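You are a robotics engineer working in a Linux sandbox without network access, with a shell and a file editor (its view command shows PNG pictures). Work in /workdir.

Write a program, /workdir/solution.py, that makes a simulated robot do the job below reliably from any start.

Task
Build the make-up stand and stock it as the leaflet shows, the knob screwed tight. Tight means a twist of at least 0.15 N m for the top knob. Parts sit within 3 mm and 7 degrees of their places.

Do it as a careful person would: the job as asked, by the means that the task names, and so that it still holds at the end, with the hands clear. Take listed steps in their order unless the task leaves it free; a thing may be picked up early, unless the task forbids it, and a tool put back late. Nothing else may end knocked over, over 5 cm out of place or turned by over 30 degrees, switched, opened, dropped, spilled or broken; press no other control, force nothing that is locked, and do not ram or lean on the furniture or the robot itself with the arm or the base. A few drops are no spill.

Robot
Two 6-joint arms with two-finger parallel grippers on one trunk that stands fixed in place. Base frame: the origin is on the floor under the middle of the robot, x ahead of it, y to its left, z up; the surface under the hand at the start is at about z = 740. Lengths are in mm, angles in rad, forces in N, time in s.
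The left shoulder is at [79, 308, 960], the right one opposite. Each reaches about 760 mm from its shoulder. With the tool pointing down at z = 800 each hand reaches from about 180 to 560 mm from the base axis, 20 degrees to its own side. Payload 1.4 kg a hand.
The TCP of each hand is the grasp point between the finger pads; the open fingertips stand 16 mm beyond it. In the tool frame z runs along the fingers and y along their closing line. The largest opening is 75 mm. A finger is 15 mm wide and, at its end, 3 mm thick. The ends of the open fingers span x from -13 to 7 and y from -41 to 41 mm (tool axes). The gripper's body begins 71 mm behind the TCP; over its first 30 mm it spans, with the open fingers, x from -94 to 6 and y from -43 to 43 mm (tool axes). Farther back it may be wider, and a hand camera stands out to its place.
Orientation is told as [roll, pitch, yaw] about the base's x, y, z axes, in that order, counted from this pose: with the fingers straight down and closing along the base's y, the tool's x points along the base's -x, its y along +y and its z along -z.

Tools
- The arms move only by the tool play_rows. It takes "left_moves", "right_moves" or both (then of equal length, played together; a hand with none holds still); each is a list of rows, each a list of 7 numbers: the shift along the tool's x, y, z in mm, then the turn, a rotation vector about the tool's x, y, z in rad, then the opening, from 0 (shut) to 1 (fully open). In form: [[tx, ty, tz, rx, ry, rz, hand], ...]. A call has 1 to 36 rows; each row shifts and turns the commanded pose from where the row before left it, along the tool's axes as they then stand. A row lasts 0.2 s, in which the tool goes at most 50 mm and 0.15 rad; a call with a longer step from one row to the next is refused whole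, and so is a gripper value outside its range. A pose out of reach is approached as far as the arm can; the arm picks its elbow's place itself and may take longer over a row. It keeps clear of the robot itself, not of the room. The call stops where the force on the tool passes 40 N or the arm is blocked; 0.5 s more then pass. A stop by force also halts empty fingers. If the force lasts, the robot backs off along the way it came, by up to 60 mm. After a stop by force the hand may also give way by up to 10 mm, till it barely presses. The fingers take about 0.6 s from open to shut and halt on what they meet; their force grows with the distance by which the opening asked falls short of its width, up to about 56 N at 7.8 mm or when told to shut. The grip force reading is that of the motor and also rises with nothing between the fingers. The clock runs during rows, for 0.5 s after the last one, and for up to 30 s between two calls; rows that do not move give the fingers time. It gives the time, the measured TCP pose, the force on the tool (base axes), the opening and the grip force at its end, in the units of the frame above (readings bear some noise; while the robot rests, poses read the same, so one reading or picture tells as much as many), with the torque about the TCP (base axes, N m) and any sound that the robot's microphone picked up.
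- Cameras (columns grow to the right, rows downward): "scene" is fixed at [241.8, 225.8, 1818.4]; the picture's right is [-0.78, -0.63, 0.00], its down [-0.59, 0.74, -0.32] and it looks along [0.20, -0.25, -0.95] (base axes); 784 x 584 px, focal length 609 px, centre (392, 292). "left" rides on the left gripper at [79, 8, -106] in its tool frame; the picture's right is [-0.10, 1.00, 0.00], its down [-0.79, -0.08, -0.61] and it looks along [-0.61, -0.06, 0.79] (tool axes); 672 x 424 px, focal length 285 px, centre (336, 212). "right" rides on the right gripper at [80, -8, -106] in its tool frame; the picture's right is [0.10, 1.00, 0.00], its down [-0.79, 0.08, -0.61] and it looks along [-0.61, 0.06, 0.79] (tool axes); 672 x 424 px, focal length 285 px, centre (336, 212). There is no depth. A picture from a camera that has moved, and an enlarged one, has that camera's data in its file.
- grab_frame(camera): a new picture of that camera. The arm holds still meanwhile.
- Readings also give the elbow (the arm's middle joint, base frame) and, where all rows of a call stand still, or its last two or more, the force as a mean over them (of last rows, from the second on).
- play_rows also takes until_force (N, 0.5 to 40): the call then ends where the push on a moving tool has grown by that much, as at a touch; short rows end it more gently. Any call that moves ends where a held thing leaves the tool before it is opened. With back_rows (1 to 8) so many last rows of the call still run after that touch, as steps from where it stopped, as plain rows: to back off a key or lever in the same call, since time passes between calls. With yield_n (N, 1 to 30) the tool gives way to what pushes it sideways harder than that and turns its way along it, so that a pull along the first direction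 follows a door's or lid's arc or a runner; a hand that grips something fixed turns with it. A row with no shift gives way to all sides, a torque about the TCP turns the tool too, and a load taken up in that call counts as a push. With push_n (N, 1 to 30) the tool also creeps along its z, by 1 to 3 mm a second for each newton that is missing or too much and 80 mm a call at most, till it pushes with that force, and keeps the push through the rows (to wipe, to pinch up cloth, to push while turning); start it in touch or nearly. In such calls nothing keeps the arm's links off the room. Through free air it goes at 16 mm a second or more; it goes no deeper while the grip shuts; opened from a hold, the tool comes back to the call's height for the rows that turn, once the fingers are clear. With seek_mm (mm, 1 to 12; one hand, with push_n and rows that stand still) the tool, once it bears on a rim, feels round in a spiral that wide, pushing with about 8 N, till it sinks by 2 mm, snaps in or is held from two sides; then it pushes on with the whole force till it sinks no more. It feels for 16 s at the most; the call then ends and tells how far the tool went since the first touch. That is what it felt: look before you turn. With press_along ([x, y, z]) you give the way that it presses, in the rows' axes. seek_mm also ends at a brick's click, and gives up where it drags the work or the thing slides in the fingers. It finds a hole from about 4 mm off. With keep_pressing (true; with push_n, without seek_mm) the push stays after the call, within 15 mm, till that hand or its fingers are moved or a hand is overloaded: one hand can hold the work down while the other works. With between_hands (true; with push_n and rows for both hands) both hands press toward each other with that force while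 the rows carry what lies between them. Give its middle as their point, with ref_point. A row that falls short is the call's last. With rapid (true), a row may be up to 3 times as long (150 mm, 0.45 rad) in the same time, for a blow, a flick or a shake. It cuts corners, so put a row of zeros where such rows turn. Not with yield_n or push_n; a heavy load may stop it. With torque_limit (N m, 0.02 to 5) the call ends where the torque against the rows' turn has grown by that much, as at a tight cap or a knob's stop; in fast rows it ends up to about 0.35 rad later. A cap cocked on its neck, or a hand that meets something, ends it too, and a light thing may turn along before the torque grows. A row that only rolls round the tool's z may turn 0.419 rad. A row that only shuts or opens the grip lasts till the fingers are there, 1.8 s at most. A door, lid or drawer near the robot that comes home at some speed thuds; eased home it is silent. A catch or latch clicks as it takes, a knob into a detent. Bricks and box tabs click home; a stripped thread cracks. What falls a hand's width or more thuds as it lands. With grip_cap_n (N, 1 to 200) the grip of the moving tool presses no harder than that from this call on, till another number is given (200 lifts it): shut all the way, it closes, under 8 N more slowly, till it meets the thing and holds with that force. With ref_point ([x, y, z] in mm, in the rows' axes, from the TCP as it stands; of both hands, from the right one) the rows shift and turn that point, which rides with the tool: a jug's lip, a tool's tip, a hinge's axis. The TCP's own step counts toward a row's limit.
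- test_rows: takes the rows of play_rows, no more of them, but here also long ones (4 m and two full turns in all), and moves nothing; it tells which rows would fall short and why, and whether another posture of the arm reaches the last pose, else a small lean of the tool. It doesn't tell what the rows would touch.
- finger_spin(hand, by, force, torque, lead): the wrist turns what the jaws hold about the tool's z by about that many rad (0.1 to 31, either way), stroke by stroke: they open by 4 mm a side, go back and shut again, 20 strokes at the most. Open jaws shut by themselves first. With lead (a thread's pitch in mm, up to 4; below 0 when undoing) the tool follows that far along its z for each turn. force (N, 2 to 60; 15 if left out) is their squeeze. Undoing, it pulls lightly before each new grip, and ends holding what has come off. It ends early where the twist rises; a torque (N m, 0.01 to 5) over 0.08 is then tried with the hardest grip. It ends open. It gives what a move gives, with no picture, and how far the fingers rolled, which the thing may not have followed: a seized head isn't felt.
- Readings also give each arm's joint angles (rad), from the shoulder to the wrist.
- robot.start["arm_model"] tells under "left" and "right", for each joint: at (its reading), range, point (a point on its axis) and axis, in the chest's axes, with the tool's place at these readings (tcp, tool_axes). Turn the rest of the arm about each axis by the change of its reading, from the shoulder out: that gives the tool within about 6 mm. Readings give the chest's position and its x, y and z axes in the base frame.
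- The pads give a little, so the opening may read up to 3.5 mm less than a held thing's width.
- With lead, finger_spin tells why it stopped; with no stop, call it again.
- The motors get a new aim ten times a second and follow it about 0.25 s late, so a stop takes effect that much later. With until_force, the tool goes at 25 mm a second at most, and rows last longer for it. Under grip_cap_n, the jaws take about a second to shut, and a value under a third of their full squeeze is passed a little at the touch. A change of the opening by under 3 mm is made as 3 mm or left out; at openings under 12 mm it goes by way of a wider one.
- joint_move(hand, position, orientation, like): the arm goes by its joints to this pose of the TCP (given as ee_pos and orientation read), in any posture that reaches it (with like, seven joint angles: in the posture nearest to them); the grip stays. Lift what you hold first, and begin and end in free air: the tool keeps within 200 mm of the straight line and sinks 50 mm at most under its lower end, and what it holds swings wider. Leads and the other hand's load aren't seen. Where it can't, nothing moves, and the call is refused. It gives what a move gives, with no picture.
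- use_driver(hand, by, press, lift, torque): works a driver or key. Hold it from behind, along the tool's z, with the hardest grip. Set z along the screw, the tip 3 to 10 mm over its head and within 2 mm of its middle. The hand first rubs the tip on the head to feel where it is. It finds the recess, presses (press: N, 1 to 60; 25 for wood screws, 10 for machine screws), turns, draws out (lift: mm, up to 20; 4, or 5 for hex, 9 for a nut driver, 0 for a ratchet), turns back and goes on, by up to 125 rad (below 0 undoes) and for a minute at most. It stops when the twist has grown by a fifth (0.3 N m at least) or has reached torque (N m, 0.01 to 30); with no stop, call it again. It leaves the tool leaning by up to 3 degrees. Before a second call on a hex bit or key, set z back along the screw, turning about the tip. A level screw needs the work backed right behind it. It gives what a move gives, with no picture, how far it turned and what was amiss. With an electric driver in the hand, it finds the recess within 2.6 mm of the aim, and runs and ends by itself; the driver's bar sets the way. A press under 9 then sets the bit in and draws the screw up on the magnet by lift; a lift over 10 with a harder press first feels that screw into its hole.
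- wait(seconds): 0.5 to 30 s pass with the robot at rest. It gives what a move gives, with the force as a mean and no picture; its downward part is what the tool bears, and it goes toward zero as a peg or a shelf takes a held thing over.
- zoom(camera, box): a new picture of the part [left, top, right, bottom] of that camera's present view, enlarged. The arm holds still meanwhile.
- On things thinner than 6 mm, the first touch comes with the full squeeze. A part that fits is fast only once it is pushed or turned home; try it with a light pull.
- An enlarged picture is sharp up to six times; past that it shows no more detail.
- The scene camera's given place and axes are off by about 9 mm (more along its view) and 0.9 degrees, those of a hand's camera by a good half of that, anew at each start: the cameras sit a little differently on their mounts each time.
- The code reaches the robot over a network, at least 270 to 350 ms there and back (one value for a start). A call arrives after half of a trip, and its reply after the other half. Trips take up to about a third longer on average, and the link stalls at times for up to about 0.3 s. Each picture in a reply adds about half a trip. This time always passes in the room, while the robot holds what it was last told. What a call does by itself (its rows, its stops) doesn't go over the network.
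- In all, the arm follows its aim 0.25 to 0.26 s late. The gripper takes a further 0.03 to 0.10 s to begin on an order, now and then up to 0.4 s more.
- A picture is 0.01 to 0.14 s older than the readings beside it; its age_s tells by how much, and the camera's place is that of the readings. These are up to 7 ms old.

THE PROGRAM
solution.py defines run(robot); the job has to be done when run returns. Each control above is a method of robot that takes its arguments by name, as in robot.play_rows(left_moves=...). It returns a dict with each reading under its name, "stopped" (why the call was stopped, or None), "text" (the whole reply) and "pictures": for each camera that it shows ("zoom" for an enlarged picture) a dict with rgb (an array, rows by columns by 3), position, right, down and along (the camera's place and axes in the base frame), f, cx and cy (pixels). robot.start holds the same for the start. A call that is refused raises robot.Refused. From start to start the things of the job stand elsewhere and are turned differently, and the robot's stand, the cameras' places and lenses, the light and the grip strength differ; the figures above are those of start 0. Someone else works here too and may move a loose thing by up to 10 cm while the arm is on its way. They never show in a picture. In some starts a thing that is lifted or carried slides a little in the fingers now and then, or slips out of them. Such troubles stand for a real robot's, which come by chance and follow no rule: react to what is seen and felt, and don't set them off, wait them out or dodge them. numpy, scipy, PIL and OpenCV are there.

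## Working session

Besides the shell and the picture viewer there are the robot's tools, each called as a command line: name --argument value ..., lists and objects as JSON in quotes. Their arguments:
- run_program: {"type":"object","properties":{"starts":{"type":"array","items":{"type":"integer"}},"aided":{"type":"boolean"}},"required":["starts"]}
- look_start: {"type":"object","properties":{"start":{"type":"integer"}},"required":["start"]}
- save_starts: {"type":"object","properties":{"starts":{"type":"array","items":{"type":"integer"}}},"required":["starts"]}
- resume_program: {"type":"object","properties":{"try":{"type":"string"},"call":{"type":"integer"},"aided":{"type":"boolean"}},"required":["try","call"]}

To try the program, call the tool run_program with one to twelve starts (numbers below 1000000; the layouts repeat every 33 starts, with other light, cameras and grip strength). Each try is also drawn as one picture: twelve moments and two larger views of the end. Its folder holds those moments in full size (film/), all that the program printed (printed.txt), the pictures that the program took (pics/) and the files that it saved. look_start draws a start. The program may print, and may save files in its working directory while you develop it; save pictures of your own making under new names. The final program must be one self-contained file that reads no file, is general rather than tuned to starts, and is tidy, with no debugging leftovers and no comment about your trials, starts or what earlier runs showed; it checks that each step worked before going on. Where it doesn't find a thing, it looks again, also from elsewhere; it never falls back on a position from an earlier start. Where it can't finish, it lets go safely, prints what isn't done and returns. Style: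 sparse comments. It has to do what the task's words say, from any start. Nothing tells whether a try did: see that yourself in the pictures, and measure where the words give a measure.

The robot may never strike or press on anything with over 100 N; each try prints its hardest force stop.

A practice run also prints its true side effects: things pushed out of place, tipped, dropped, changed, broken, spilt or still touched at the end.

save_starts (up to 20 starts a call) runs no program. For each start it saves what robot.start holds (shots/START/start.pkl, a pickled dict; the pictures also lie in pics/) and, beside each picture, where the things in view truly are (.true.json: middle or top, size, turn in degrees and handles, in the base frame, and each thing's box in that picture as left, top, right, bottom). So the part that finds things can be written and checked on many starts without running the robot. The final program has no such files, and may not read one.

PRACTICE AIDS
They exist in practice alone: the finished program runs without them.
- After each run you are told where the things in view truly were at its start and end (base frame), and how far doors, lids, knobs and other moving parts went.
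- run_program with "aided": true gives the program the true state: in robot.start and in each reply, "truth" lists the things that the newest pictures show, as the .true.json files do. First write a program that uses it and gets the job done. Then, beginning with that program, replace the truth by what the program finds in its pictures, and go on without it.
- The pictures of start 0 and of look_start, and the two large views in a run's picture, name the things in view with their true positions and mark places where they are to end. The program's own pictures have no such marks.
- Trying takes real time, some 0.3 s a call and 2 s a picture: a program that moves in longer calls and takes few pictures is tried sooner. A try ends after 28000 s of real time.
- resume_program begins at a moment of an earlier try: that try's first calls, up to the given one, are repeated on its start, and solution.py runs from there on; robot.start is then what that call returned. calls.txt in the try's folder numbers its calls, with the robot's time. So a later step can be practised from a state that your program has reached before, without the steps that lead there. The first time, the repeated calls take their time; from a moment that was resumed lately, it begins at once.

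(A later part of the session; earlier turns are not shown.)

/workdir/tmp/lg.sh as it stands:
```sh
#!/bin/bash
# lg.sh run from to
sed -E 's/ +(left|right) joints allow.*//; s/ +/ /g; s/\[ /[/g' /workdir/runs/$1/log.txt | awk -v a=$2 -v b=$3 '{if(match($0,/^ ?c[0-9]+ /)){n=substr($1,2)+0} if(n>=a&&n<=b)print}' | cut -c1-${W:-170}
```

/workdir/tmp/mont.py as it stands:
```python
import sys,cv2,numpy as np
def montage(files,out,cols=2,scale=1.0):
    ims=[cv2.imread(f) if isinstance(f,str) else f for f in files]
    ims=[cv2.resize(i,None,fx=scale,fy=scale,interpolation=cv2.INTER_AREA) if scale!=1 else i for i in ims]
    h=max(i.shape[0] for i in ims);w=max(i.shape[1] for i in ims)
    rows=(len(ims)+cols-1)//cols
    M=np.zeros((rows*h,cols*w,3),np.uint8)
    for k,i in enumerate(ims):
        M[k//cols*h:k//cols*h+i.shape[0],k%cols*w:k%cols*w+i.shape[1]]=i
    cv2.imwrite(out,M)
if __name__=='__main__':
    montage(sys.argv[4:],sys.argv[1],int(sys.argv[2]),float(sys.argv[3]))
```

```bash
cd /workdir; W=200 tmp/lg.sh 037_start45 628 700
```

```text
 c628 t1334 play r n4 [379.8 4. 790. ] F [-3. -2.4 2.3] tz 0.0 gap 30.6 0.1 
 p244 right f522 var:0.75/71/s0/d0.5
 c630 t1337 play r n6 [387. -6.3 761.7] F [-0.7 0.1 3.1] tz -0.07 gap 30.6 0.0 
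## c630 t1337 at grasp [-2. 0.9 -1.9] [-0.7 0.1 1. ]
 c631 t1339 play r n6 [386.1 -5.8 758.4] F [0.6 -0.1 2.1] tz -0.08 gap 30.6 0.1 
## c631 t1339 at grasp [0.1 0.6 0.9] [0. 0. 0.4]
 c632 t1341 play r n1 [386.4 -5.7 757.7] F [-5.8 -6.1 1.7] tz -0.05 gap 15.2 57.6 
## c632 t1341 gap 15.2 of 16.4
 c633 t1343 play r n6 [383.9 -8.8 778.9] F [0.8 2.6 -3.1] tz -0.06 gap 15.2 57.7 
 p245 right f452 var*:0.66/53/s0/d0.5
 c635 t1349 play r n17 [429.8 -190.6 774.8] F [-0.5 0.5 2.4] tz -0.05 gap 15.2 58.0 
 p246 right f285 lar:0.84/77/s1/d1.4 sma:0.24/17/s0/d0.4 sma:0.24/17/s0/d0.4 bas:0.61/49/s0/d0.5 pan:0.24/17/s0/d0.2 pan:0.92/25/s0/d0.4 jar:0.75/44/s0/d0.2 jar:0.76/76/s1/d0.3 var*:0.74/50/s2/d1.3 va
## c636 t1349 look True False [-1.5 0.4 18.2] [-0.1 0.8 -1.3]
 c637 t1352 play r n6 [431.8 -189.7 761.7] F [0. 0.7 2.7] tz -0.08 gap 15.2 58.2 
 p247 right f536 var*:0.60/52/s1/d0.4
## c638 t1352 look True False [-0.1 0.2 5. ] [0. -0.3 -0.4]
 c639 t1354 play r n4 [430.2 -189.4 755.2] F [-7.2 -1.2 8.6] tz -0.08 gap 15.2 57.7 
 c640 t1356 play r n1 [431. -190.1 756.1] F [-1.4 0.5 0.3] tz -0.04 gap 27.2 0.1 
 c641 t1358 play r n7 [413.8 -194.8 799.1] F [5. 0.9 -2.5] tz -0.01 gap 27.2 0.0 
 p248 right f285 var:0.86/73/s3/d2.6
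## c642 t1358 put [-1.2 2.6 0. ] [-0.2 -0. 0.3]
CHECKPOINT 642 real 2277
 p249 scene f784 lar:0.88/192/s2/d3.4 rac:1.00/204/s0/d1.1 sma:0.92/443/s3/d2.7 var:0.90/87/s0/d0.6 var:0.90/80/s2/d2.0 var:0.91/44/s0/d0.4 var:0.84/86/s0/d0.4 lip:0.88/96/s0/d1.1 lip:0.86/96/s0/d0.7
## c643 t1358 MOVE varnish [375.4 -199. ] right lean 90 score 29 to [535. 42.6 838.1]
 c644 t1362 play r n8 [429.9 -186.6 810.5] F [-4.8 -1.1 2.3] tz 0.05 gap 30.2 0.1 
 p250 right f285 lar:0.56/107/s4/d2.9 lar:0.56/107/s4/d2.9 sma:0.96/28/s0/d0.4 bas:1.00/25/s1/d0.5 pan:0.77/26/s1/d0.4 jar:0.62/65/s1/d0.4 jar:0.68/73/s1/d0.2 var:0.79/85/s1/d0.9 var:0.83/86/s0/d0.5 l
## c645 t1362 seen True [-0.3 0.1 -0. ]
 c646 t1365 play r n4 [428.6 -187. 789.5] F [0. -0.2 1.5] tz 0.02 gap 30.2 0.2 
 p251 right f536 var:0.73/82/s2/d1.2
 c648 t1368 play r n5 [427.8 -186.8 758. ] F [-0.9 0.2 2.7] tz 0.06 gap 30.2 0.0 
## c648 t1368 at grasp [1.5 1. -0.2] [-0.1 0.4 0.2]
 c649 t1369 play r n1 [427.7 -186.4 757.5] F [5. 0. 3.3] tz 0.02 gap 15.2 58.1 
## c649 t1369 gap 15.2 of 16.4
 c650 t1371 play r n7 [424.6 -187.1 779.9] F [1.1 0.5 -3.4] tz 0.03 gap 15.2 57.8 
 p252 right f466 var*:0.65/62/s3/d2.1
 c652 t1378 play r n21 [539.6 31.3 921.5] F [-0.5 -0.1 2.5] tz -0.06 gap 15.2 58.1 
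 p253 right f285 sma:0.38/50/s2/d1.2 sma:0.38/50/s2/d1.2 kno:0.89/35/s2/d1.5 var*:0.82/62/s0/d0.3
## c653 t1378 look True False [0.6 -1.4 30.3] [-0.9 0.7 -0.7]
 c654 t1381 play r n6 [539.1 32.3 908.1] F [-1.7 -0.5 3.1] tz -0.07 gap 15.2 58.2 
 p254 right f456 sma:0.44/52/s3/d2.6 sma:0.38/50/s3/d3.5 sma:0.28/50/s1/d8.3 sma:0.44/52/s3/d2.6 var*:0.66/50/s0/d0.2 sma:0.30/50/s0/d2.5 sma:0.35/49/s2/d6.6
## c655 t1381 look True False [-0.5 -0.2 16.7] [-0.1 -0. 0. ]
 c656 t1385 play r n5 [539.5 33. 902.8] F [-0.9 0.2 3.7] tz -0.06 gap 15.2 58.1 
 p255 right f456 sma:0.47/51/s0/d0.3 sma:0.40/48/s2/d2.0 sma:0.18/38/s1/d20.6 sma:0.47/51/s0/d0.3 var*:0.76/45/s0/d0.4 sma:0.41/46/s4/d1.0
## c657 t1385 look True False [0.3 2.2 11.3] [1.3 -0.8 0.3]
 c658 t1389 play r n3 [539.9 33.2 899.7] F [-3.3 -0.1 4.3] tz 0.0 gap 15.2 57.8 
 p256 right f458 sma:0.43/49/s1/d1.3 sma:0.40/40/s5/d2.1 sma:0.17/23/s2/d55.6 sma:0.43/49/s1/d1.3 var*:0.74/42/s0/d0.4 sma:0.53/45/s13/d0.6 sma:0.46/39/s6/d1.2 sma:0.56/48/s1/d2.4
## c659 t1389 look True False [0.9 2.1 7.7] [1.3 -1.2 0.3]
 c660 t1394 play r n11 [539.7 33.3 933.9] F [0.9 -0.2 -5.2] tz -0.06 gap 15.2 57.8 
## c660 t1394 TROUBLE the stand is not where it was
 c661 t1400 play r n21 [429.5 -221.2 776.7] F [-0.6 0.4 1.1] tz 0.05 gap 15.2 57.7 
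 p257 right f285 lar:0.65/77/s1/d1.8 bas:0.67/24/s1/d0.7 jar:0.63/79/s1/d0.5 var*:0.81/62/s0/d0.3 var:0.75/69/s0/d0.5 lip:0.87/70/s0/d0.6 lip:0.90/77/s1/d0.5
## c662 t1400 look True False [-0. 1.1 17.6] [0.7 -0.9 0.6]
 c663 t1403 play r n6 [430.9 -221.6 762.9] F [-0.6 0.7 2. ] tz 0.04 gap 15.2 58.5 
 p258 right f559 var*:0.73/62/s0/d0.3
## c664 t1403 look True False [1. -0.1 5. ] [0.2 0.3 0.2]
 c665 t1406 play r n4 [430. -221.6 756.3] F [0.9 0.3 4.8] tz 0.07 gap 15.2 57.4 
 c666 t1408 play r n1 [429.7 -221.1 756.7] F [0. -0.3 0.5] tz -0.03 gap 27.2 0.1 
 c667 t1410 play r n7 [433. -220.7 801. ] F [0.7 0.1 -2. ] tz 0.06 gap 27.2 0.1 
 p259 right f285 var:0.74/86/s1/d1.4
## c668 t1410 put [-0.6 0.4 -0. ] [0.2 0. -0.4]
 p260 right f285 lar:0.60/88/s1/d0.7 lar:0.60/88/s1/d0.7 bas:1.00/24/s0/d0.0 pan:0.63/19/s0/d0.4 jar:0.79/80/s0/d0.4 var:0.78/86/s0/d0.3 var:0.77/83/s1/d0.7 lip:0.89/85/s2/d1.1 lip:0.91/96/s2/d0.9
 c670 t1415 play r n12 [218.4 -464.9 989.6] F [1.4 -0.3 -0.7] tz -0.05 gap 27.2 0.0 
 p261 scene f1642 sma:0.97/104/s1/d1.9 kno:1.00/26/s0/d0.2 var:0.91/87/s0/d0.2 var:0.81/86/s0/d0.6 var:1.00/17/s0/d0.3 lip:0.91/96/s0/d0.4 lip:0.92/96/s0/d0.4 lip:0.91/96/s0/d0.3 lip:0.97/34/s0/d0.1
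 p262 scene f1348 lar:0.90/193/s3/d4.1 sma:0.91/444/s3/d3.7 kno:1.00/48/s0/d0.2 pan:0.96/25/s0/d0.3 pan:0.96/23/s2/d0.8 jar:0.60/30/s0/d0.2 jar:0.79/33/s1/d0.3 jar:0.67/85/s1/d0.7 var:0.90/87/s0/d0.3 
 p263 scene f1059 lar:0.90/194/s2/d3.9 rac:0.99/163/s0/d0.9 sma:0.92/444/s2/d3.3 kno:1.00/48/s0/d0.2 pan:0.92/26/s0/d0.3 pan:0.96/23/s1/d0.7 jar:0.73/30/s0/d0.2 jar:0.73/33/s0/d0.3 jar:0.73/85/s1/d0.6
 p264 scene f878 lar:0.90/194/s2/d3.3 rac:1.00/204/s0/d0.7 sma:0.92/444/s2/d3.0 kno:1.00/48/s0/d0.3 pan:0.92/24/s0/d0.2 pan:0.95/22/s0/d0.4 jar:0.73/30/s0/d0.1 jar:0.76/34/s0/d0.4 jar:0.72/85/s1/d0.5 
CHECKPOINT 674 real 2395
 p265 scene f784 lar:0.88/193/s2/d3.2 rac:1.00/204/s0/d1.1 sma:0.91/444/s2/d2.6 var:0.89/87/s0/d0.6 var:0.91/86/s1/d0.8 var:0.91/44/s0/d0.4 var:0.86/86/s0/d0.3 lip:0.89/96/s0/d1.1 lip:0.86/96/s0/d1.0 
## c675 t1415 MOVE varnish [376.3 -227.3] right lean 90 score 24 to [535.5 43.2 838.1]
 c676 t1423 play r n12 [427.8 -222.1 811.1] F [-6.1 -1. 1.3] tz 0.0 gap 30.2 0.0 
 p266 right f285 lar:0.55/104/s1/d1.3 lar:0.55/104/s1/d1.3 bas:0.97/37/s0/d0.1 pan:0.58/24/s1/d0.6 pan:0.47/15/s0/d0.2 jar:0.70/80/s0/d0.1 var:0.77/84/s0/d0.5 var:0.82/85/s0/d0.4 lip:0.90/96/s0/d0.5 l
## c677 t1423 seen True [-0. 0.1 -0. ]
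 c678 t1426 play r n4 [431.8 -220.2 787.4] F [-1.4 -0.2 2.1] tz 0.01 gap 30.2 0.0 
 p267 right f528 var:0.56/84/s10/d1.9
 c680 t1428 play r n5 [429.5 -220. 758. ] F [-1. -0.8 2.5] tz -0.03 gap 30.2 0.1 
## c680 t1428 at grasp [-0. 1. -0.6] [0. 0.1 -0. ]
 c681 t1430 play r n1 [429.6 -220.3 757.9] F [-1.4 0.1 3.5] tz -0.01 gap 15.2 58.3 
## c681 t1430 gap 15.2 of 16.4
 c682 t1432 play r n6 [428.6 -220.5 780.9] F [1.4 -0.9 -4.2] tz 0.03 gap 15.2 57.8 
 p268 right f462 var*:0.73/63/s3/d1.9
 c684 t1439 play r n21 [538. 32.7 920.4] F [0. 0.2 1.9] tz -0.06 gap 15.2 58.0 
 p269 right f285 sma:0.35/48/s2/d1.0 sma:0.35/48/s2/d1.0 kno:0.95/37/s1/d0.9 var*:0.77/61/s0/d0.7
## c685 t1439 look True False [-2.4 -1.5 27.9] [-0.5 1. -0.6]
 c686 t1441 play r n6 [539.4 32.9 909.9] F [-4.8 -0.9 3.2] tz -0.08 gap 15.2 57.9 
 p270 right f459 sma:0.28/53/s2/d0.9 sma:0.33/43/s2/d14.7 sma:0.24/33/s1/d34.5 sma:0.28/53/s2/d0.9 var*:0.66/53/s1/d0.4 sma:0.38/47/s4/d9.1 sma:0.45/47/s6/d10.6 sma:0.40/53/s4/d7.0
## c687 t1441 look True False [-0.6 0.3 17.2] [-0. 0.3 0.3]
 c688 t1446 play r n5 [541.2 32.6 902. ] F [-4.9 -1.2 2.7] tz 0.0 gap 15.2 57.7 
 p271 right f460 sma:0.42/52/s1/d0.4 sma:0.45/40/s7/d3.4 sma:0.22/36/s0/d22.6 sma:0.42/52/s1/d0.4 var*:0.77/43/s0/d0.5 sma:0.38/47/s4/d0.5
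## c689 t1446 look True False [1.5 1.8 8.9] [0.6 -0.2 0.4]
 c690 t1449 play r n3 [541.3 32.4 898.5] F [-3.2 -1.9 2.8] tz -0.03 gap 15.2 57.7 
 p272 right f472 sma:0.35/49/s1/d0.8 sma:0.44/41/s5/d2.1 sma:0.09/45/s0/d6.7 sma:0.35/49/s1/d0.8 var*:0.78/41/s0/d0.1 sma:0.41/41/s7/d2.4 sma:0.49/47/s2/d3.5 sma:0.38/21/s0/d1.1
## c691 t1449 look True False [1.3 1.3 5.1] [0.4 -0.1 0.4]
 c692 t1454 play r n10 [540.4 33. 933.8] F [-0.3 0.4 -4.9] tz 0.02 gap 15.2 57.9 
## c692 t1454 TROUBLE the stand is not where it was
 c693 t1461 play r n21 [427.6 -220.6 776.2] F [0.3 0.6 2.2] tz 0.07 gap 15.2 58.1 
 p273 right f285 lar:0.67/87/s1/d1.4 bas:0.77/30/s1/d0.8 jar:0.67/79/s1/d0.2 var*:0.81/62/s0/d0.7 var:0.75/73/s0/d0.2 lip:0.89/64/s0/d0.6 lip:0.89/75/s1/d0.4
## c694 t1461 look True False [-2.1 2. 17.2] [0.6 -0.7 0.8]
 c695 t1464 play r n6 [431.8 -221.8 763.5] F [-3.1 0.1 2. ] tz 0.06 gap 15.2 58.3 
 p274 right f551 var*:0.63/63/s0/d0.2
## c696 t1464 look True False [1. -0.5 5.1] [0.1 -0.1 -0.1]
 c697 t1466 play r n4 [432.3 -221.5 757.1] F [-1.5 -0.2 1.5] tz 0.07 gap 15.2 58.3 
 c698 t1467 play r n1 [432.2 -221.5 756.9] F [-3.5 -0.1 2.9] tz 0.04 gap 30.2 0.0 
 c699 t1470 play r n7 [435.1 -220.3 801.8] F [0.5 -0.4 -2.8] tz 0.06 gap 30.2 0.1 
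 p275 right f285 var:0.74/86/s1/d1.0
## c700 t1470 put [1.1 0.2 -0. ] [0. 0. -0.1]
 p276 right f285 lar:0.65/81/s1/d1.0 bas:0.89/27/s0/d0.0 pan:0.65/20/s0/d0.5 jar:0.80/81/s1/d0.5 var:0.74/86/s0/d0.1 var:0.85/84/s1/d0.9 lip:0.88/82/s4/d1.5 lip:0.90/94/s2/d0.9
```

```bash
cd /workdir; python tmp/mont.py tmp/m.png 2 1.0 runs/037_start45/ov/047.jpg runs/037_start45/ov/043.jpg runs/037_start45/ov/253.jpg runs/037_start45/ov/254.jpg; grep -n "MOVE\|TROUBLE" runs/037_start45/log.txt | cut -c1-120 | sed -n 1,60p; grep "p47 " runs/037_start45/log.txt
```

```text
23:## c21 t62 MOVE large tier [590.9 252.8] left lean 25 score 35 to [541.6  55.1 754. ]
88:## c66 t133 MOVE panel [455.3 401.9] left lean 22 score 29 to [538.4 103.5 758. ]
131:## c95 t189 MOVE panel [528.4 420. ] left lean 15 score 30 to [489.5  56.1 758. ]
148:## c107 t216 TROUBLE something is in the way
190:## c140 t275 MOVE panel [452.9 402.4] left lean 22 score 31 to [492.7  53.1 758. ]
242:## c175 t339 MOVE base [540.5  55.1] left lean 42 score 30 to [540.5  55.1 740. ]
264:## c191 t376 MOVE panel [489.8 411.4] left lean 22 score 31 to [491.7  57.7 758.1]
306:## c219 t426 MOVE panel [559.1 429. ] left lean 25 score 37 to [522.  419.9 748. ]
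338:## c241 t462 MOVE base [539.3  60.2] left lean 42 score 30 to [539.3  60.2 740. ]
358:## c256 t496 MOVE panel [519.8 419.8] left lean 22 score 31 to [488.6  64.6 758. ]
419:## c301 t584 MOVE jar [372.7 347.8] left lean 49 score 31 to [495.3 105.1 757.9]
451:## c323 t626 MOVE jar [375.3   7.3] right lean 49 score 33 to [499.2  26.4 758. ]
481:## c343 t664 MOVE base [538.  68.] left lean 42 score 29 to [510.  80. 740.]
503:## c359 t704 MOVE jar [406.1 244.4] left lean 42 score 31 to [476.3 134.2 757.8]
558:## c401 t778 MOVE base [492.7  80.9] left lean 32 score 26 to [492.7  80.9 740. ]
578:## c416 t816 MOVE jar [713.5 424.9] left lean 49 score 31 to [476.6 129.6 757.8]
615:## c441 t858 MOVE small tier [ 518.2 -159.5] right lean 35 score 33 to [492.5  76.1 834. ]
677:## c488 t946 MOVE knob [ 388.1 -165.6] left lean 34 score 31 to [492.2  76.2 860. ]
857:## c623 t1304 MOVE varnish [349.7  42.8] right lean 110 score 25 to [ 410. -190.  740.]
886:## c643 t1358 MOVE varnish [ 375.4 -199. ] right lean 90 score 29 to [535.   42.6 838.1]
911:## c660 t1394 TROUBLE the stand is not where it was
931:## c675 t1415 MOVE varnish [ 376.3 -227.3] right lean 90 score 24 to [535.5  43.2 838.1]
956:## c692 t1454 TROUBLE the stand is not where it was
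976:## c707 t1474 MOVE varnish [ 377.9 -227.3] right lean 90 score 19 to [535.6  43.4 838.2]
1001:## c724 t1514 TROUBLE the stand is not where it was
1021:## c739 t1534 MOVE varnish [ 377.1 -227.4] right lean 90 score 14 to [535.5  43.3 838.2]
1051:## c759 t1578 TROUBLE the stand is not where it was
1071:## c774 t1599 MOVE varnish [ 375.2 -227.1] right lean 90 score 9 to [535.5  43.3 838.3]
1106:## c798 t1648 MOVE varnish [ 718.1 -150.7] right lean 49 score 32 to [453.  109.5 838.1]
1140:## c821 t1687 MOVE varnish [435.7 -25.6] right lean 34 score 36 to [460.8  35.2 838.3]
1176:## c845 t1726 MOVE varnish [407.1 187.1] left lean 25 score 37 to [527.6 117.5 838. ]
1209:## c867 t1765 MOVE lipstick [671.9 -24.9] right lean 49 score 31 to [547.   82.  838.1]
1249:## c895 t1812 MOVE lipstick [ 605.8 -381.3] right lean 42 score 34 to [488.7 129.1 838. ]
1283:## c919 t1854 MOVE lipstick [ 451.7 -329.2] right lean 34 score 35 to [499.6  24.2 838.3]
1321:## c945 t1896 MOVE lipstick [ 376.8 -381.7] right lean 25 score 35 to [441.4  71.6 838.1]
  p47 left f285 lar:0.89/371/s2/d1.9 sma:0.99/493/s3/d1.5 bas:0.94/16/s0/d0.0 pan*:0.90/62/s0/d0.7 pan:0.96/57/s0/d0.5 jar:0.85/96/s2/d1.9 var:0.79/85/s0/d0.5 var:0.47/76/s0/d0.3 var:0.79/81/s0/d0.3 lip:0.84/75/s0/d0.2 ?var:0.66/0.9/0.51 var:0.77/74/s0/d0.1
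```

View /workdir/tmp/m.png

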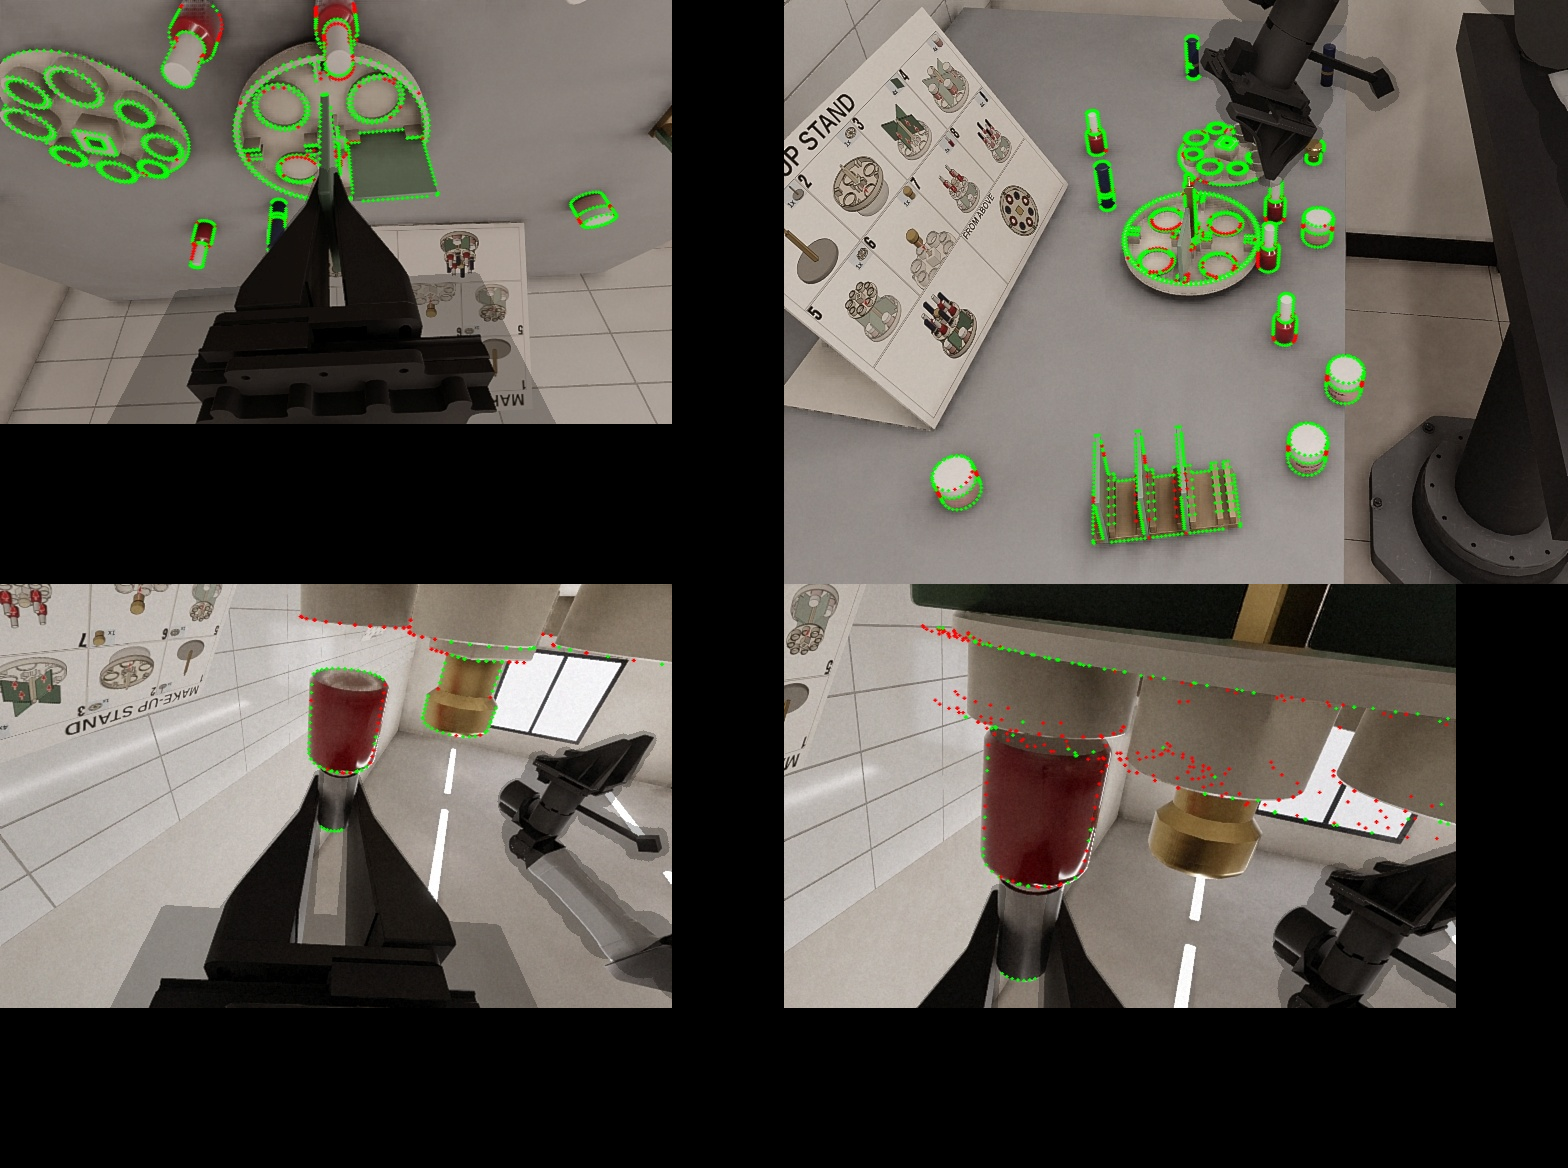

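```bash
cd /workdir; W=150 tmp/lg.sh 037_start49 232 310 | grep -v "^ p" | cut -c1-110
```

```text
 c233 t432 play l n17 [467.2 252.1 823.9] F [-8.3 0.6 1. ] tz -0.06 gap 52.8 0.0 
## c234 t432 seen True [-0. 0.1 -0. ]
 c235 t435 play l n4 [465.3 253. 804.4] F [-2.5 0.6 2.5] tz -0.05 gap 52.8 0.1 
 c237 t437 play l n6 [465.5 253.9 771.3] F [1.9 -0.4 1.1] tz -0.01 gap 52.8 0.1 
## c237 t437 at grasp [0.6 0.7 1.2] [-0.1 0.4 -0.4]
 c238 t439 play l n1 [464.8 254.3 770.1] F [2.7 -0.2 1.6] tz -0.01 gap 37.2 56.1 
## c238 t439 gap 37.2 of 39
 c239 t441 play l n7 [459.4 255.1 792.2] F [1.3 0.1 -4.1] tz -0.02 gap 37.2 56.1 
 c241 t446 play l n13 [477.5 138.6 836. ] F [0.7 1. 2.3] tz -0.04 gap 37.2 55.8 
## c242 t446 look False True [0.2 0.9 46.6] [0.1 0.1 -0.3]
 c243 t448 play l n3 [478.1 138.3 808.8] F [-0.5 -0.1 1.8] tz -0.04 gap 37.2 56.6 
 c244 t450 play l n5 [479.6 138.6 798.6] F [-0.2 0.3 2.4] tz -0.07 gap 37.2 55.9 
## c245 t450 look False True [0.7 -0.3 9.1] [-0. -0. 0.1]
 c246 t452 play l n5 [479.1 139. 796.6] F [-0.3 1.3 14.8] tz -0.06 gap 37.2 55.9 
## c247 t452 look False True [0.9 -0.1 7.7] [0. 0.1 0.2]
## c247 t452 again
 c248 t455 play l n7 [480. 138.4 799.9] F [-3.2 1.1 2. ] tz -0.03 gap 37.2 55.6 
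 c249 t457 play l n6 [477.8 138.7 798.6] F [2.2 -0.4 3.1] tz -0.01 gap 37.2 56.0 
## c250 t457 look False True [-0.1 1.4 9.2] [0.2 0.1 0.3]
 c251 t460 play l n5 [477.2 138.4 796.4] F [-5.1 2.5 13.8] tz -0.05 gap 37.2 55.9 
## c252 t460 look False True [0.1 1.4 7.6] [0.2 0.1 0.3]
## c252 t460 blocked
 c253 t466 play l n27 [477.1 137.8 796.5] F [-3.7 1.8 12.5] tz -0.02 gap 37.2 56.0 
## c254 t466 look False True [-0.1 1.1 7.9] [0.3 -0.3 0.4]
## c254 t466 again
 c255 t469 play l n7 [478.4 137.2 800. ] F [-0.6 0.9 2.5] tz 0.0 gap 37.2 55.9 
 c256 t471 play l n6 [478.3 139.2 798.9] F [-8.1 2.2 1.3] tz 0.05 gap 37.2 55.9 
## c257 t471 look False True [-0.4 0.7 9.5] [0.4 -0.1 0.2]
 c258 t474 play l n5 [477.8 139. 796.6] F [0.5 -0.1 15. ] tz 0.0 gap 37.2 56.5 
## c259 t474 look False True [0. 0.8 7.9] [-0.2 0.4 0.5]
## c259 t474 blocked
 c260 t481 play l n27 [477.5 138.1 796.6] F [-5.2 1.8 11.1] tz 0.01 gap 37.2 56.5 
## c261 t481 look False True [-0.4 0.7 8.3] [-0.2 0.1 0.1]
## c261 t481 again
 c262 t484 play l n7 [478.3 138.2 801.2] F [-4.6 0.9 1.7] tz 0.05 gap 37.2 56.0 
 c263 t486 play l n6 [478.9 138. 799.9] F [-1.5 0.2 2.7] tz -0.01 gap 37.2 55.8 
## c264 t486 look False True [-0. -0.3 10.9] [-0. 0.1 0.1]
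 c265 t488 play l n5 [477.9 138.1 796.3] F [4.2 -0.1 17.9] tz -0.03 gap 37.2 56.3 
## c266 t488 look False True [0.2 0. 7.7] [-0.2 0.3 0.2]
## c266 t488 blocked
 c267 t495 play l n27 [477.2 137.8 796.3] F [-3.7 1.9 14.7] tz 0.02 gap 37.2 55.5 
## c268 t495 look False True [-0.4 0.5 8. ] [-0.1 0.2 0. ]
## c268 t495 again
 c269 t498 play l n7 [478. 137.2 801.2] F [-0.5 -0.3 2.8] tz 0.05 gap 37.2 56.3 
 c270 t500 play l n6 [478.1 138.1 798.2] F [-0.1 0.2 1.9] tz 0.02 gap 37.2 55.9 
## c271 t500 look False True [-0.4 0.1 9.3] [0. 0.1 -0. ]
 c272 t502 play l n5 [477.8 138.5 796.2] F [-2.7 1.5 15.1] tz -0.02 gap 37.2 56.1 
## c273 t502 look False True [-0.2 0.3 7.8] [0.1 0.3 0. ]
## c273 t502 blocked
 c274 t509 play l n27 [477. 137.8 796.3] F [-3.7 2.6 13.6] tz -0.01 gap 37.2 56.1 
## c275 t509 look False True [-0.5 0.5 8.3] [-0. 0.2 -0.1]
## c275 t509 again
 c276 t512 play l n7 [479.6 138.1 801.1] F [-0.4 0.4 2.1] tz 0.01 gap 37.2 56.2 
 c277 t514 play l n6 [477.7 139.3 798.2] F [5.5 -2.6 4.3] tz -0.01 gap 37.2 56.4 
## c278 t514 look False True [0.1 1.7 9.2] [0.3 -0. -0.1]
 c279 t517 play l n6 [479.7 138.6 799.2] F [0.2 0.5 1.8] tz -0.02 gap 37.2 56.5 
## c280 t517 look False True [1.4 -0.5 10.1] [-0. -0.2 -0.1]
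 c281 t519 play l n5 [479. 137.8 796.2] F [-1.8 0.8 14.4] tz 0.01 gap 37.2 55.9 
## c282 t519 look False True [1.5 -0.4 7.8] [-0.1 0. 0. ]
## c282 t519 blocked
 c283 t526 play l n27 [477.7 137.2 796.3] F [-1.8 1.6 15.2] tz -0.08 gap 37.2 56.2 
## c284 t526 look False True [0.1 -0.3 8.2] [-0.2 -0.1 -0.1]
## c284 t526 again
 c285 t529 play l n7 [478.1 136.6 799.2] F [0.2 0.4 1.5] tz -0.04 gap 37.2 55.5 
 c286 t531 play l n7 [478.2 136. 819.6] F [2. -0.7 -4.1] tz 0.03 gap 37.2 55.3 
## c286 t531 TROUBLE it does not go in
 c287 t538 play l n23 [279.9 42.5 784.1] F [0.6 0.3 1.3] tz 0.03 gap 37.2 56.0 
## c288 t538 look True False [2.2 -0.7 6.1] [1.4 -0.5 0.4]
 c289 t541 play l n6 [282.8 41.8 782.9] F [-0.3 1.5 2. ] tz 0.04 gap 37.2 56.3 
## c290 t541 look True False [0.3 0.7 5.3] [0.1 -0.4 -0.2]
 c291 t543 play l n4 [282. 42.5 779.1] F [2.1 -3.5 7.6] tz 0.02 gap 37.2 55.7 
 c292 t545 play l n1 [281.9 42.5 779.9] F [-0.3 1.2 -1. ] tz 0.01 gap 60.0 0.1 
 c293 t547 play l n7 [281.7 43.3 827.7] F [0.7 -0.1 -2.4] tz 0.02 gap 60.0 0.0 
## c294 t547 put [0.7 0.1 0. ] [0. -0. -0.3]
 c296 t554 play l n21 [87.1 526.1 990.3] F [0.4 5.2 1.4] tz 0.0 gap 60.0 0.2 
CHECKPOINT 300 real 1009
## c301 t554 MOVE jar [255.1 306.8] left lean 0 score 30 to [481.6 150.3 758. ]
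 c302 t562 play l n11 [257.1 299.8 825.4] F [0. 0.2 2.1] tz -0.06 gap 53.1 0.0 
## c303 t562 seen True [-0.1 -0. -0. ]
 c304 t565 play l n4 [256.9 298.3 802.6] F [1.3 1. 1.5] tz -0.05 gap 53.1 0.1 
 c306 t567 play l n5 [258.2 299.2 773.3] F [0.1 -0.5 3. ] tz -0.05 gap 53.1 0.1 
## c306 t567 at grasp [0.4 0.3 -0. ] [0.1 -0.1 -0.2]
 c307 t569 play l n1 [258.7 299. 773. ] F [-0.2 0.9 3.6] tz 0.0 gap 37.2 55.6 
## c307 t569 gap 37.2 of 39
 c308 t571 play l n6 [255.3 297.2 799.9] F [-0.3 -0.1 -2.9] tz -0.04 gap 37.2 56.0 
 c310 t575 play l n13 [478.1 139.2 837.1] F [-0.1 0.2 1.4] tz -0.05 gap 37.2 55.9 
## c311 t575 look False True [-1.1 0.1 45.3] [-0.1 -0.1 -0.6]
```

```bash
cd /workdir; W=170 tmp/lg.sh 037_start50 450 482 | cut -c1-170; cat tmp/r1.py
```

```text
 c450 t935 play r n1 [368.3 -25.6 888.4] F [-4.4 -3.3 0.3] tz -0.05 gap 28.1 52.9 
 c451 t937 play r n6 [367.6 -24.1 888. ] F [3.8 2.5 7.5] tz 0.13 gap 28.1 52.9 
 c452 t939 play r n6 [368.2 -23. 887.3] F [4. 3.6 8. ] tz 0.28 gap 28.1 52.8 
 p157 right f285 sma:0.93/364/s0/d0.5 kno:0.97/31/s2/d0.9
## c453 t939 knob h 0.60 [378.5 -25. ] 0.1 twist 0.28
 c454 t942 play r n6 [371. -22.4 887. ] F [-3.3 -3.7 1.2] tz 0.45 gap 28.1 53.1 
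 p158 right f397 sma:0.93/369/s2/d1.9 kno:0.97/30/s4/d1.0
## c455 t942 knob h 0.17 [379.5 -25.8] -0.4 twist 0.45
 c456 t945 play r n6 [374.8 -23. 886.9] F [-4.4 -5. 0.1] tz 0.44 gap 27.5 52.9 
 p159 right f389 sma:0.93/363/s3/d2.2 kno:0.93/30/s1/d0.6
## c457 t945 knob h -0.02 [378.2 -27.6] -11.3 twist 0.44
 c458 t949 play r n5 [385.9 -24.3 887.9] F [-0.3 -0.5 0.5] tz -0.02 gap 0.0 39.2 stopped in row 5 (right hand): the held thing left the tool; the commanded pose is now th
## c458 t949 TROUBLE stopped in row 5 (right hand): the held thing left the tool; the commanded pose is now the measured one
 c459 t951 play r n1 [385.5 -24.1 887.7] F [3.8 2.3 1.3] tz -0.01 gap 8.0 0.3 
 c460 t953 play r n7 [374.6 -25.4 922.8] F [1. -0.1 -3. ] tz 0.07 gap 8.0 0.1 
 p160 right f285 rac:0.86/93/s5/d3.9 sma:0.42/356/s9/d1.8 sma:0.96/349/s0/d3.9 kno:0.96/46/s0/d0.2 var:0.87/47/s2/d0.8 lip:0.85/96/s1/d1.2 lip:0.88/96/s1/d1.0
 c462 t956 join r n0 [376.7 -27.4 924.4] F [-5.9 -3.8 -0.8] tz -0.07 gap 8.0 0.0 
 c463 t960 play r n18 [159.8 -504.9 992.8] F [1.8 -1.9 0. ] tz -0.07 gap 8.0 0.1 
 p161 scene f1194 lar:0.80/206/s1/d2.7 sma:0.98/492/s3/d6.1 kno:1.00/39/s0/d0.3 pan:0.88/17/s0/d0.1 pan:0.95/19/s0/d0.1 jar:0.48/33/s0/d0.3 jar:0.47/62/s0/d0.5 jar:0.32/2
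 p162 scene f1248 lar:0.78/204/s1/d2.6 rac:1.00/127/s3/d2.8 sma:0.98/492/s2/d5.4 kno:0.97/39/s0/d0.3 pan:0.94/16/s0/d0.1 pan:0.95/19/s0/d0.1 jar:0.60/35/s1/d0.7 jar:0.45/
 p163 scene f1302 lar:0.78/203/s1/d2.7 rac:0.98/191/s4/d3.9 sma:0.97/492/s2/d5.9 kno:1.00/39/s0/d0.3 pan:1.00/16/s0/d0.3 pan:0.95/19/s0/d0.0 jar:0.53/34/s0/d0.4 jar:0.54/
 p164 scene f1455 lar:0.84/50/s0/d1.5 rac:0.99/191/s4/d4.5 sma:0.98/426/s2/d4.9 kno:1.00/39/s0/d0.3 jar:0.47/32/s0/d0.5 jar:0.32/22/s0/d0.1 var:0.73/88/s0/d0.3
CHECKPOINT 467 real 1669
 c468 t972 play r n30 [370.3 -35.5 924.8] F [-6.6 -4.1 -1.9] tz -0.07 gap 51.8 0.1 
 p165 right f285 lar:1.00/20/s0/d0.7 lar:1.00/20/s0/d0.7 rac:0.88/161/s3/d3.2 sma:0.94/412/s1/d0.7 kno:1.00/46/s0/d0.2 pan:0.94/18/s0/d0.2 jar:0.26/19/s0/d0.0 var:0.88/24
 c470 t974 play r n7 [364.3 -28.9 888.5] F [0.2 -0.3 2.1] tz 0.0 gap 51.8 0.1 
 p166 right f346 sma:0.91/355/s1/d1.4 kno:0.83/48/s0/d0.2
## c471 t974 knob h 0.29 [373.5 -27.9] -14.3 twist 0.0
CHECKPOINT 471 real 1685
 c472 t977 play r n2 [364.1 -27.8 887.3] F [0.2 -1.6 1.6] tz 0.02 gap 51.8 0.1 
 c473 t978 play r n1 [363.6 -28.5 886.5] F [4.9 3.7 3.3] tz 0.03 gap 28.1 53.0 
 c474 t980 play r n6 [363.3 -27.3 885.8] F [5.4 2.1 7.1] tz 0.64 gap 28.2 53.2 
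 p167 right f386 sma:0.91/372/s1/d1.4 kno:1.00/30/s0/d0.2
## c475 t980 knob h 0.40 [374.4 -28.5] -14.7 twist 0.64
 c476 t983 play r n5 [364.7 -26.4 885.1] F [5.4 3.8 5.8] tz 0.69 gap 28.2 52.7 
 p168 right f384 sma:0.87/368/s1/d1.6 kno:1.00/30/s0/d0.3
## c477 t983 knob h 0.56 [375.4 -29.2] -17.7 twist 0.69
 c478 t985 play r n1 [363.2 -26.1 884.5] F [-6.2 -4.7 -0.1] tz 0.04 gap 52.1 0.1 
 c479 t987 play r n6 [362. -37.4 912.9] F [1.2 1.5 -3. ] tz -0.03 gap 52.1 0.0 
 p169 right f435 sma:0.92/400/s2/d1.0 kno:0.96/48/s0/d0.5
## c480 t987 knob h 0.77 [375.4 -28.9] -17.4 twist -0.03
CHECKPOINT 480 real 1714
 p170 scene f1111 lar:0.72/127/s2/d1.9 rac:0.99/191/s3/d4.2 sma:0.96/142/s1/d2.1 var:0.77/86/s0/d0.2 var:0.78/86/s0/d0.3 var:0.74/87/s0/d0.2 lip:0.90/96/s0/d0.3 lip:0.93/
## c481 t987 MOVE varnish [346. 97.1] left lean 15 score 37 to [390. 22.9 838.5]
 c482 t992 join r n0 [359.5 -39.8 911.8] F [0.5 1.5 1.7] tz -0.05 gap 52.1 0.1 
import sys;sys.path.insert(0,'/workdir/src')
from rig import *
import glob,copy as cp
def load(f):
    j,st=pickle.load(open(f,'rb'))
    for t in j.world.things: t.shape=SHAPES[t.kind]
    for k,v in j.seats.items():
        for s in v: s.tipped=k=='panel';s.rest=np.eye(4)
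    return j
def stage(run,kind,left):
    for f in sorted(glob.glob(f'/workdir/runs/{run}/ck/*.pkl'),key=lambda f:int(f.split('/')[-1][:-4])):
        j=load(f)
        if len(j.free_seats(kind))==left and all(not j.free_seats(k) for k in ORDER[:ORDER.index(kind)]): return f
if __name__=='__main__':
  rng=np.random.default_rng(int(sys.argv[1]));N=int(sys.argv[2]);mode=sys.argv[3]
  for kind in sys.argv[4:]:
    res=[]
    for run in ('022_start4','022_start6','023_start1','023_start12','024_start19'):
        f=stage(run,kind,1 if kind=='knob' else 2)
        for n in range(N):
            j=load(f);t=[t for t in j.world.all(kind) if t.seat is None][0]
            spots=j.plan.spots(0,10);spots=spots[j.plan.openness(spots,[t])>t.size()+4]
            p=spots[rng.integers(len(spots))]
            R=rz(rng.uniform(0,6.3))@(ry(QUARTER)@rz(QUARTER*(kind=='panel')) if mode=='lie' else ry(np.pi))
            T=pose(R,p-R@(UP*t.shape.bounds[1]/2));T[2,3]=TABLE-(t.shape.points@R[2]).min();t.parent=None;t.T=T
            t0=time.time();seq=''
            for k in range(5):
                m=j.plan.next_move([t],j.free_seats(kind))
                if not m: seq+='X';break
                if m.thing is not t: m.thing.T=m.seat.T;seq+='m';continue
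                t.parent,t.T=m.seat.parent,m.seat.T@m.seat.rest
                if m.seat in j.seats[kind]: seq+='S';break
                seq+='b' if tilt(m.seat.rest)>1 else 'u'
            res.append(f"{seq}"+(f"({p[0]:.0f},{p[1]:.0f},r{min(norm((p-shoulder(h))[:2]) for h in SIDE):.0f},o{j.plan.openness(p[None],[t])[0]:.0f})" if 'S' not in seq else '')+(f'[{time.time()-t0:.0f}s]' if time.time()-t0>15 else ''))
    print(kind,' '.join(res),flush=True)
```

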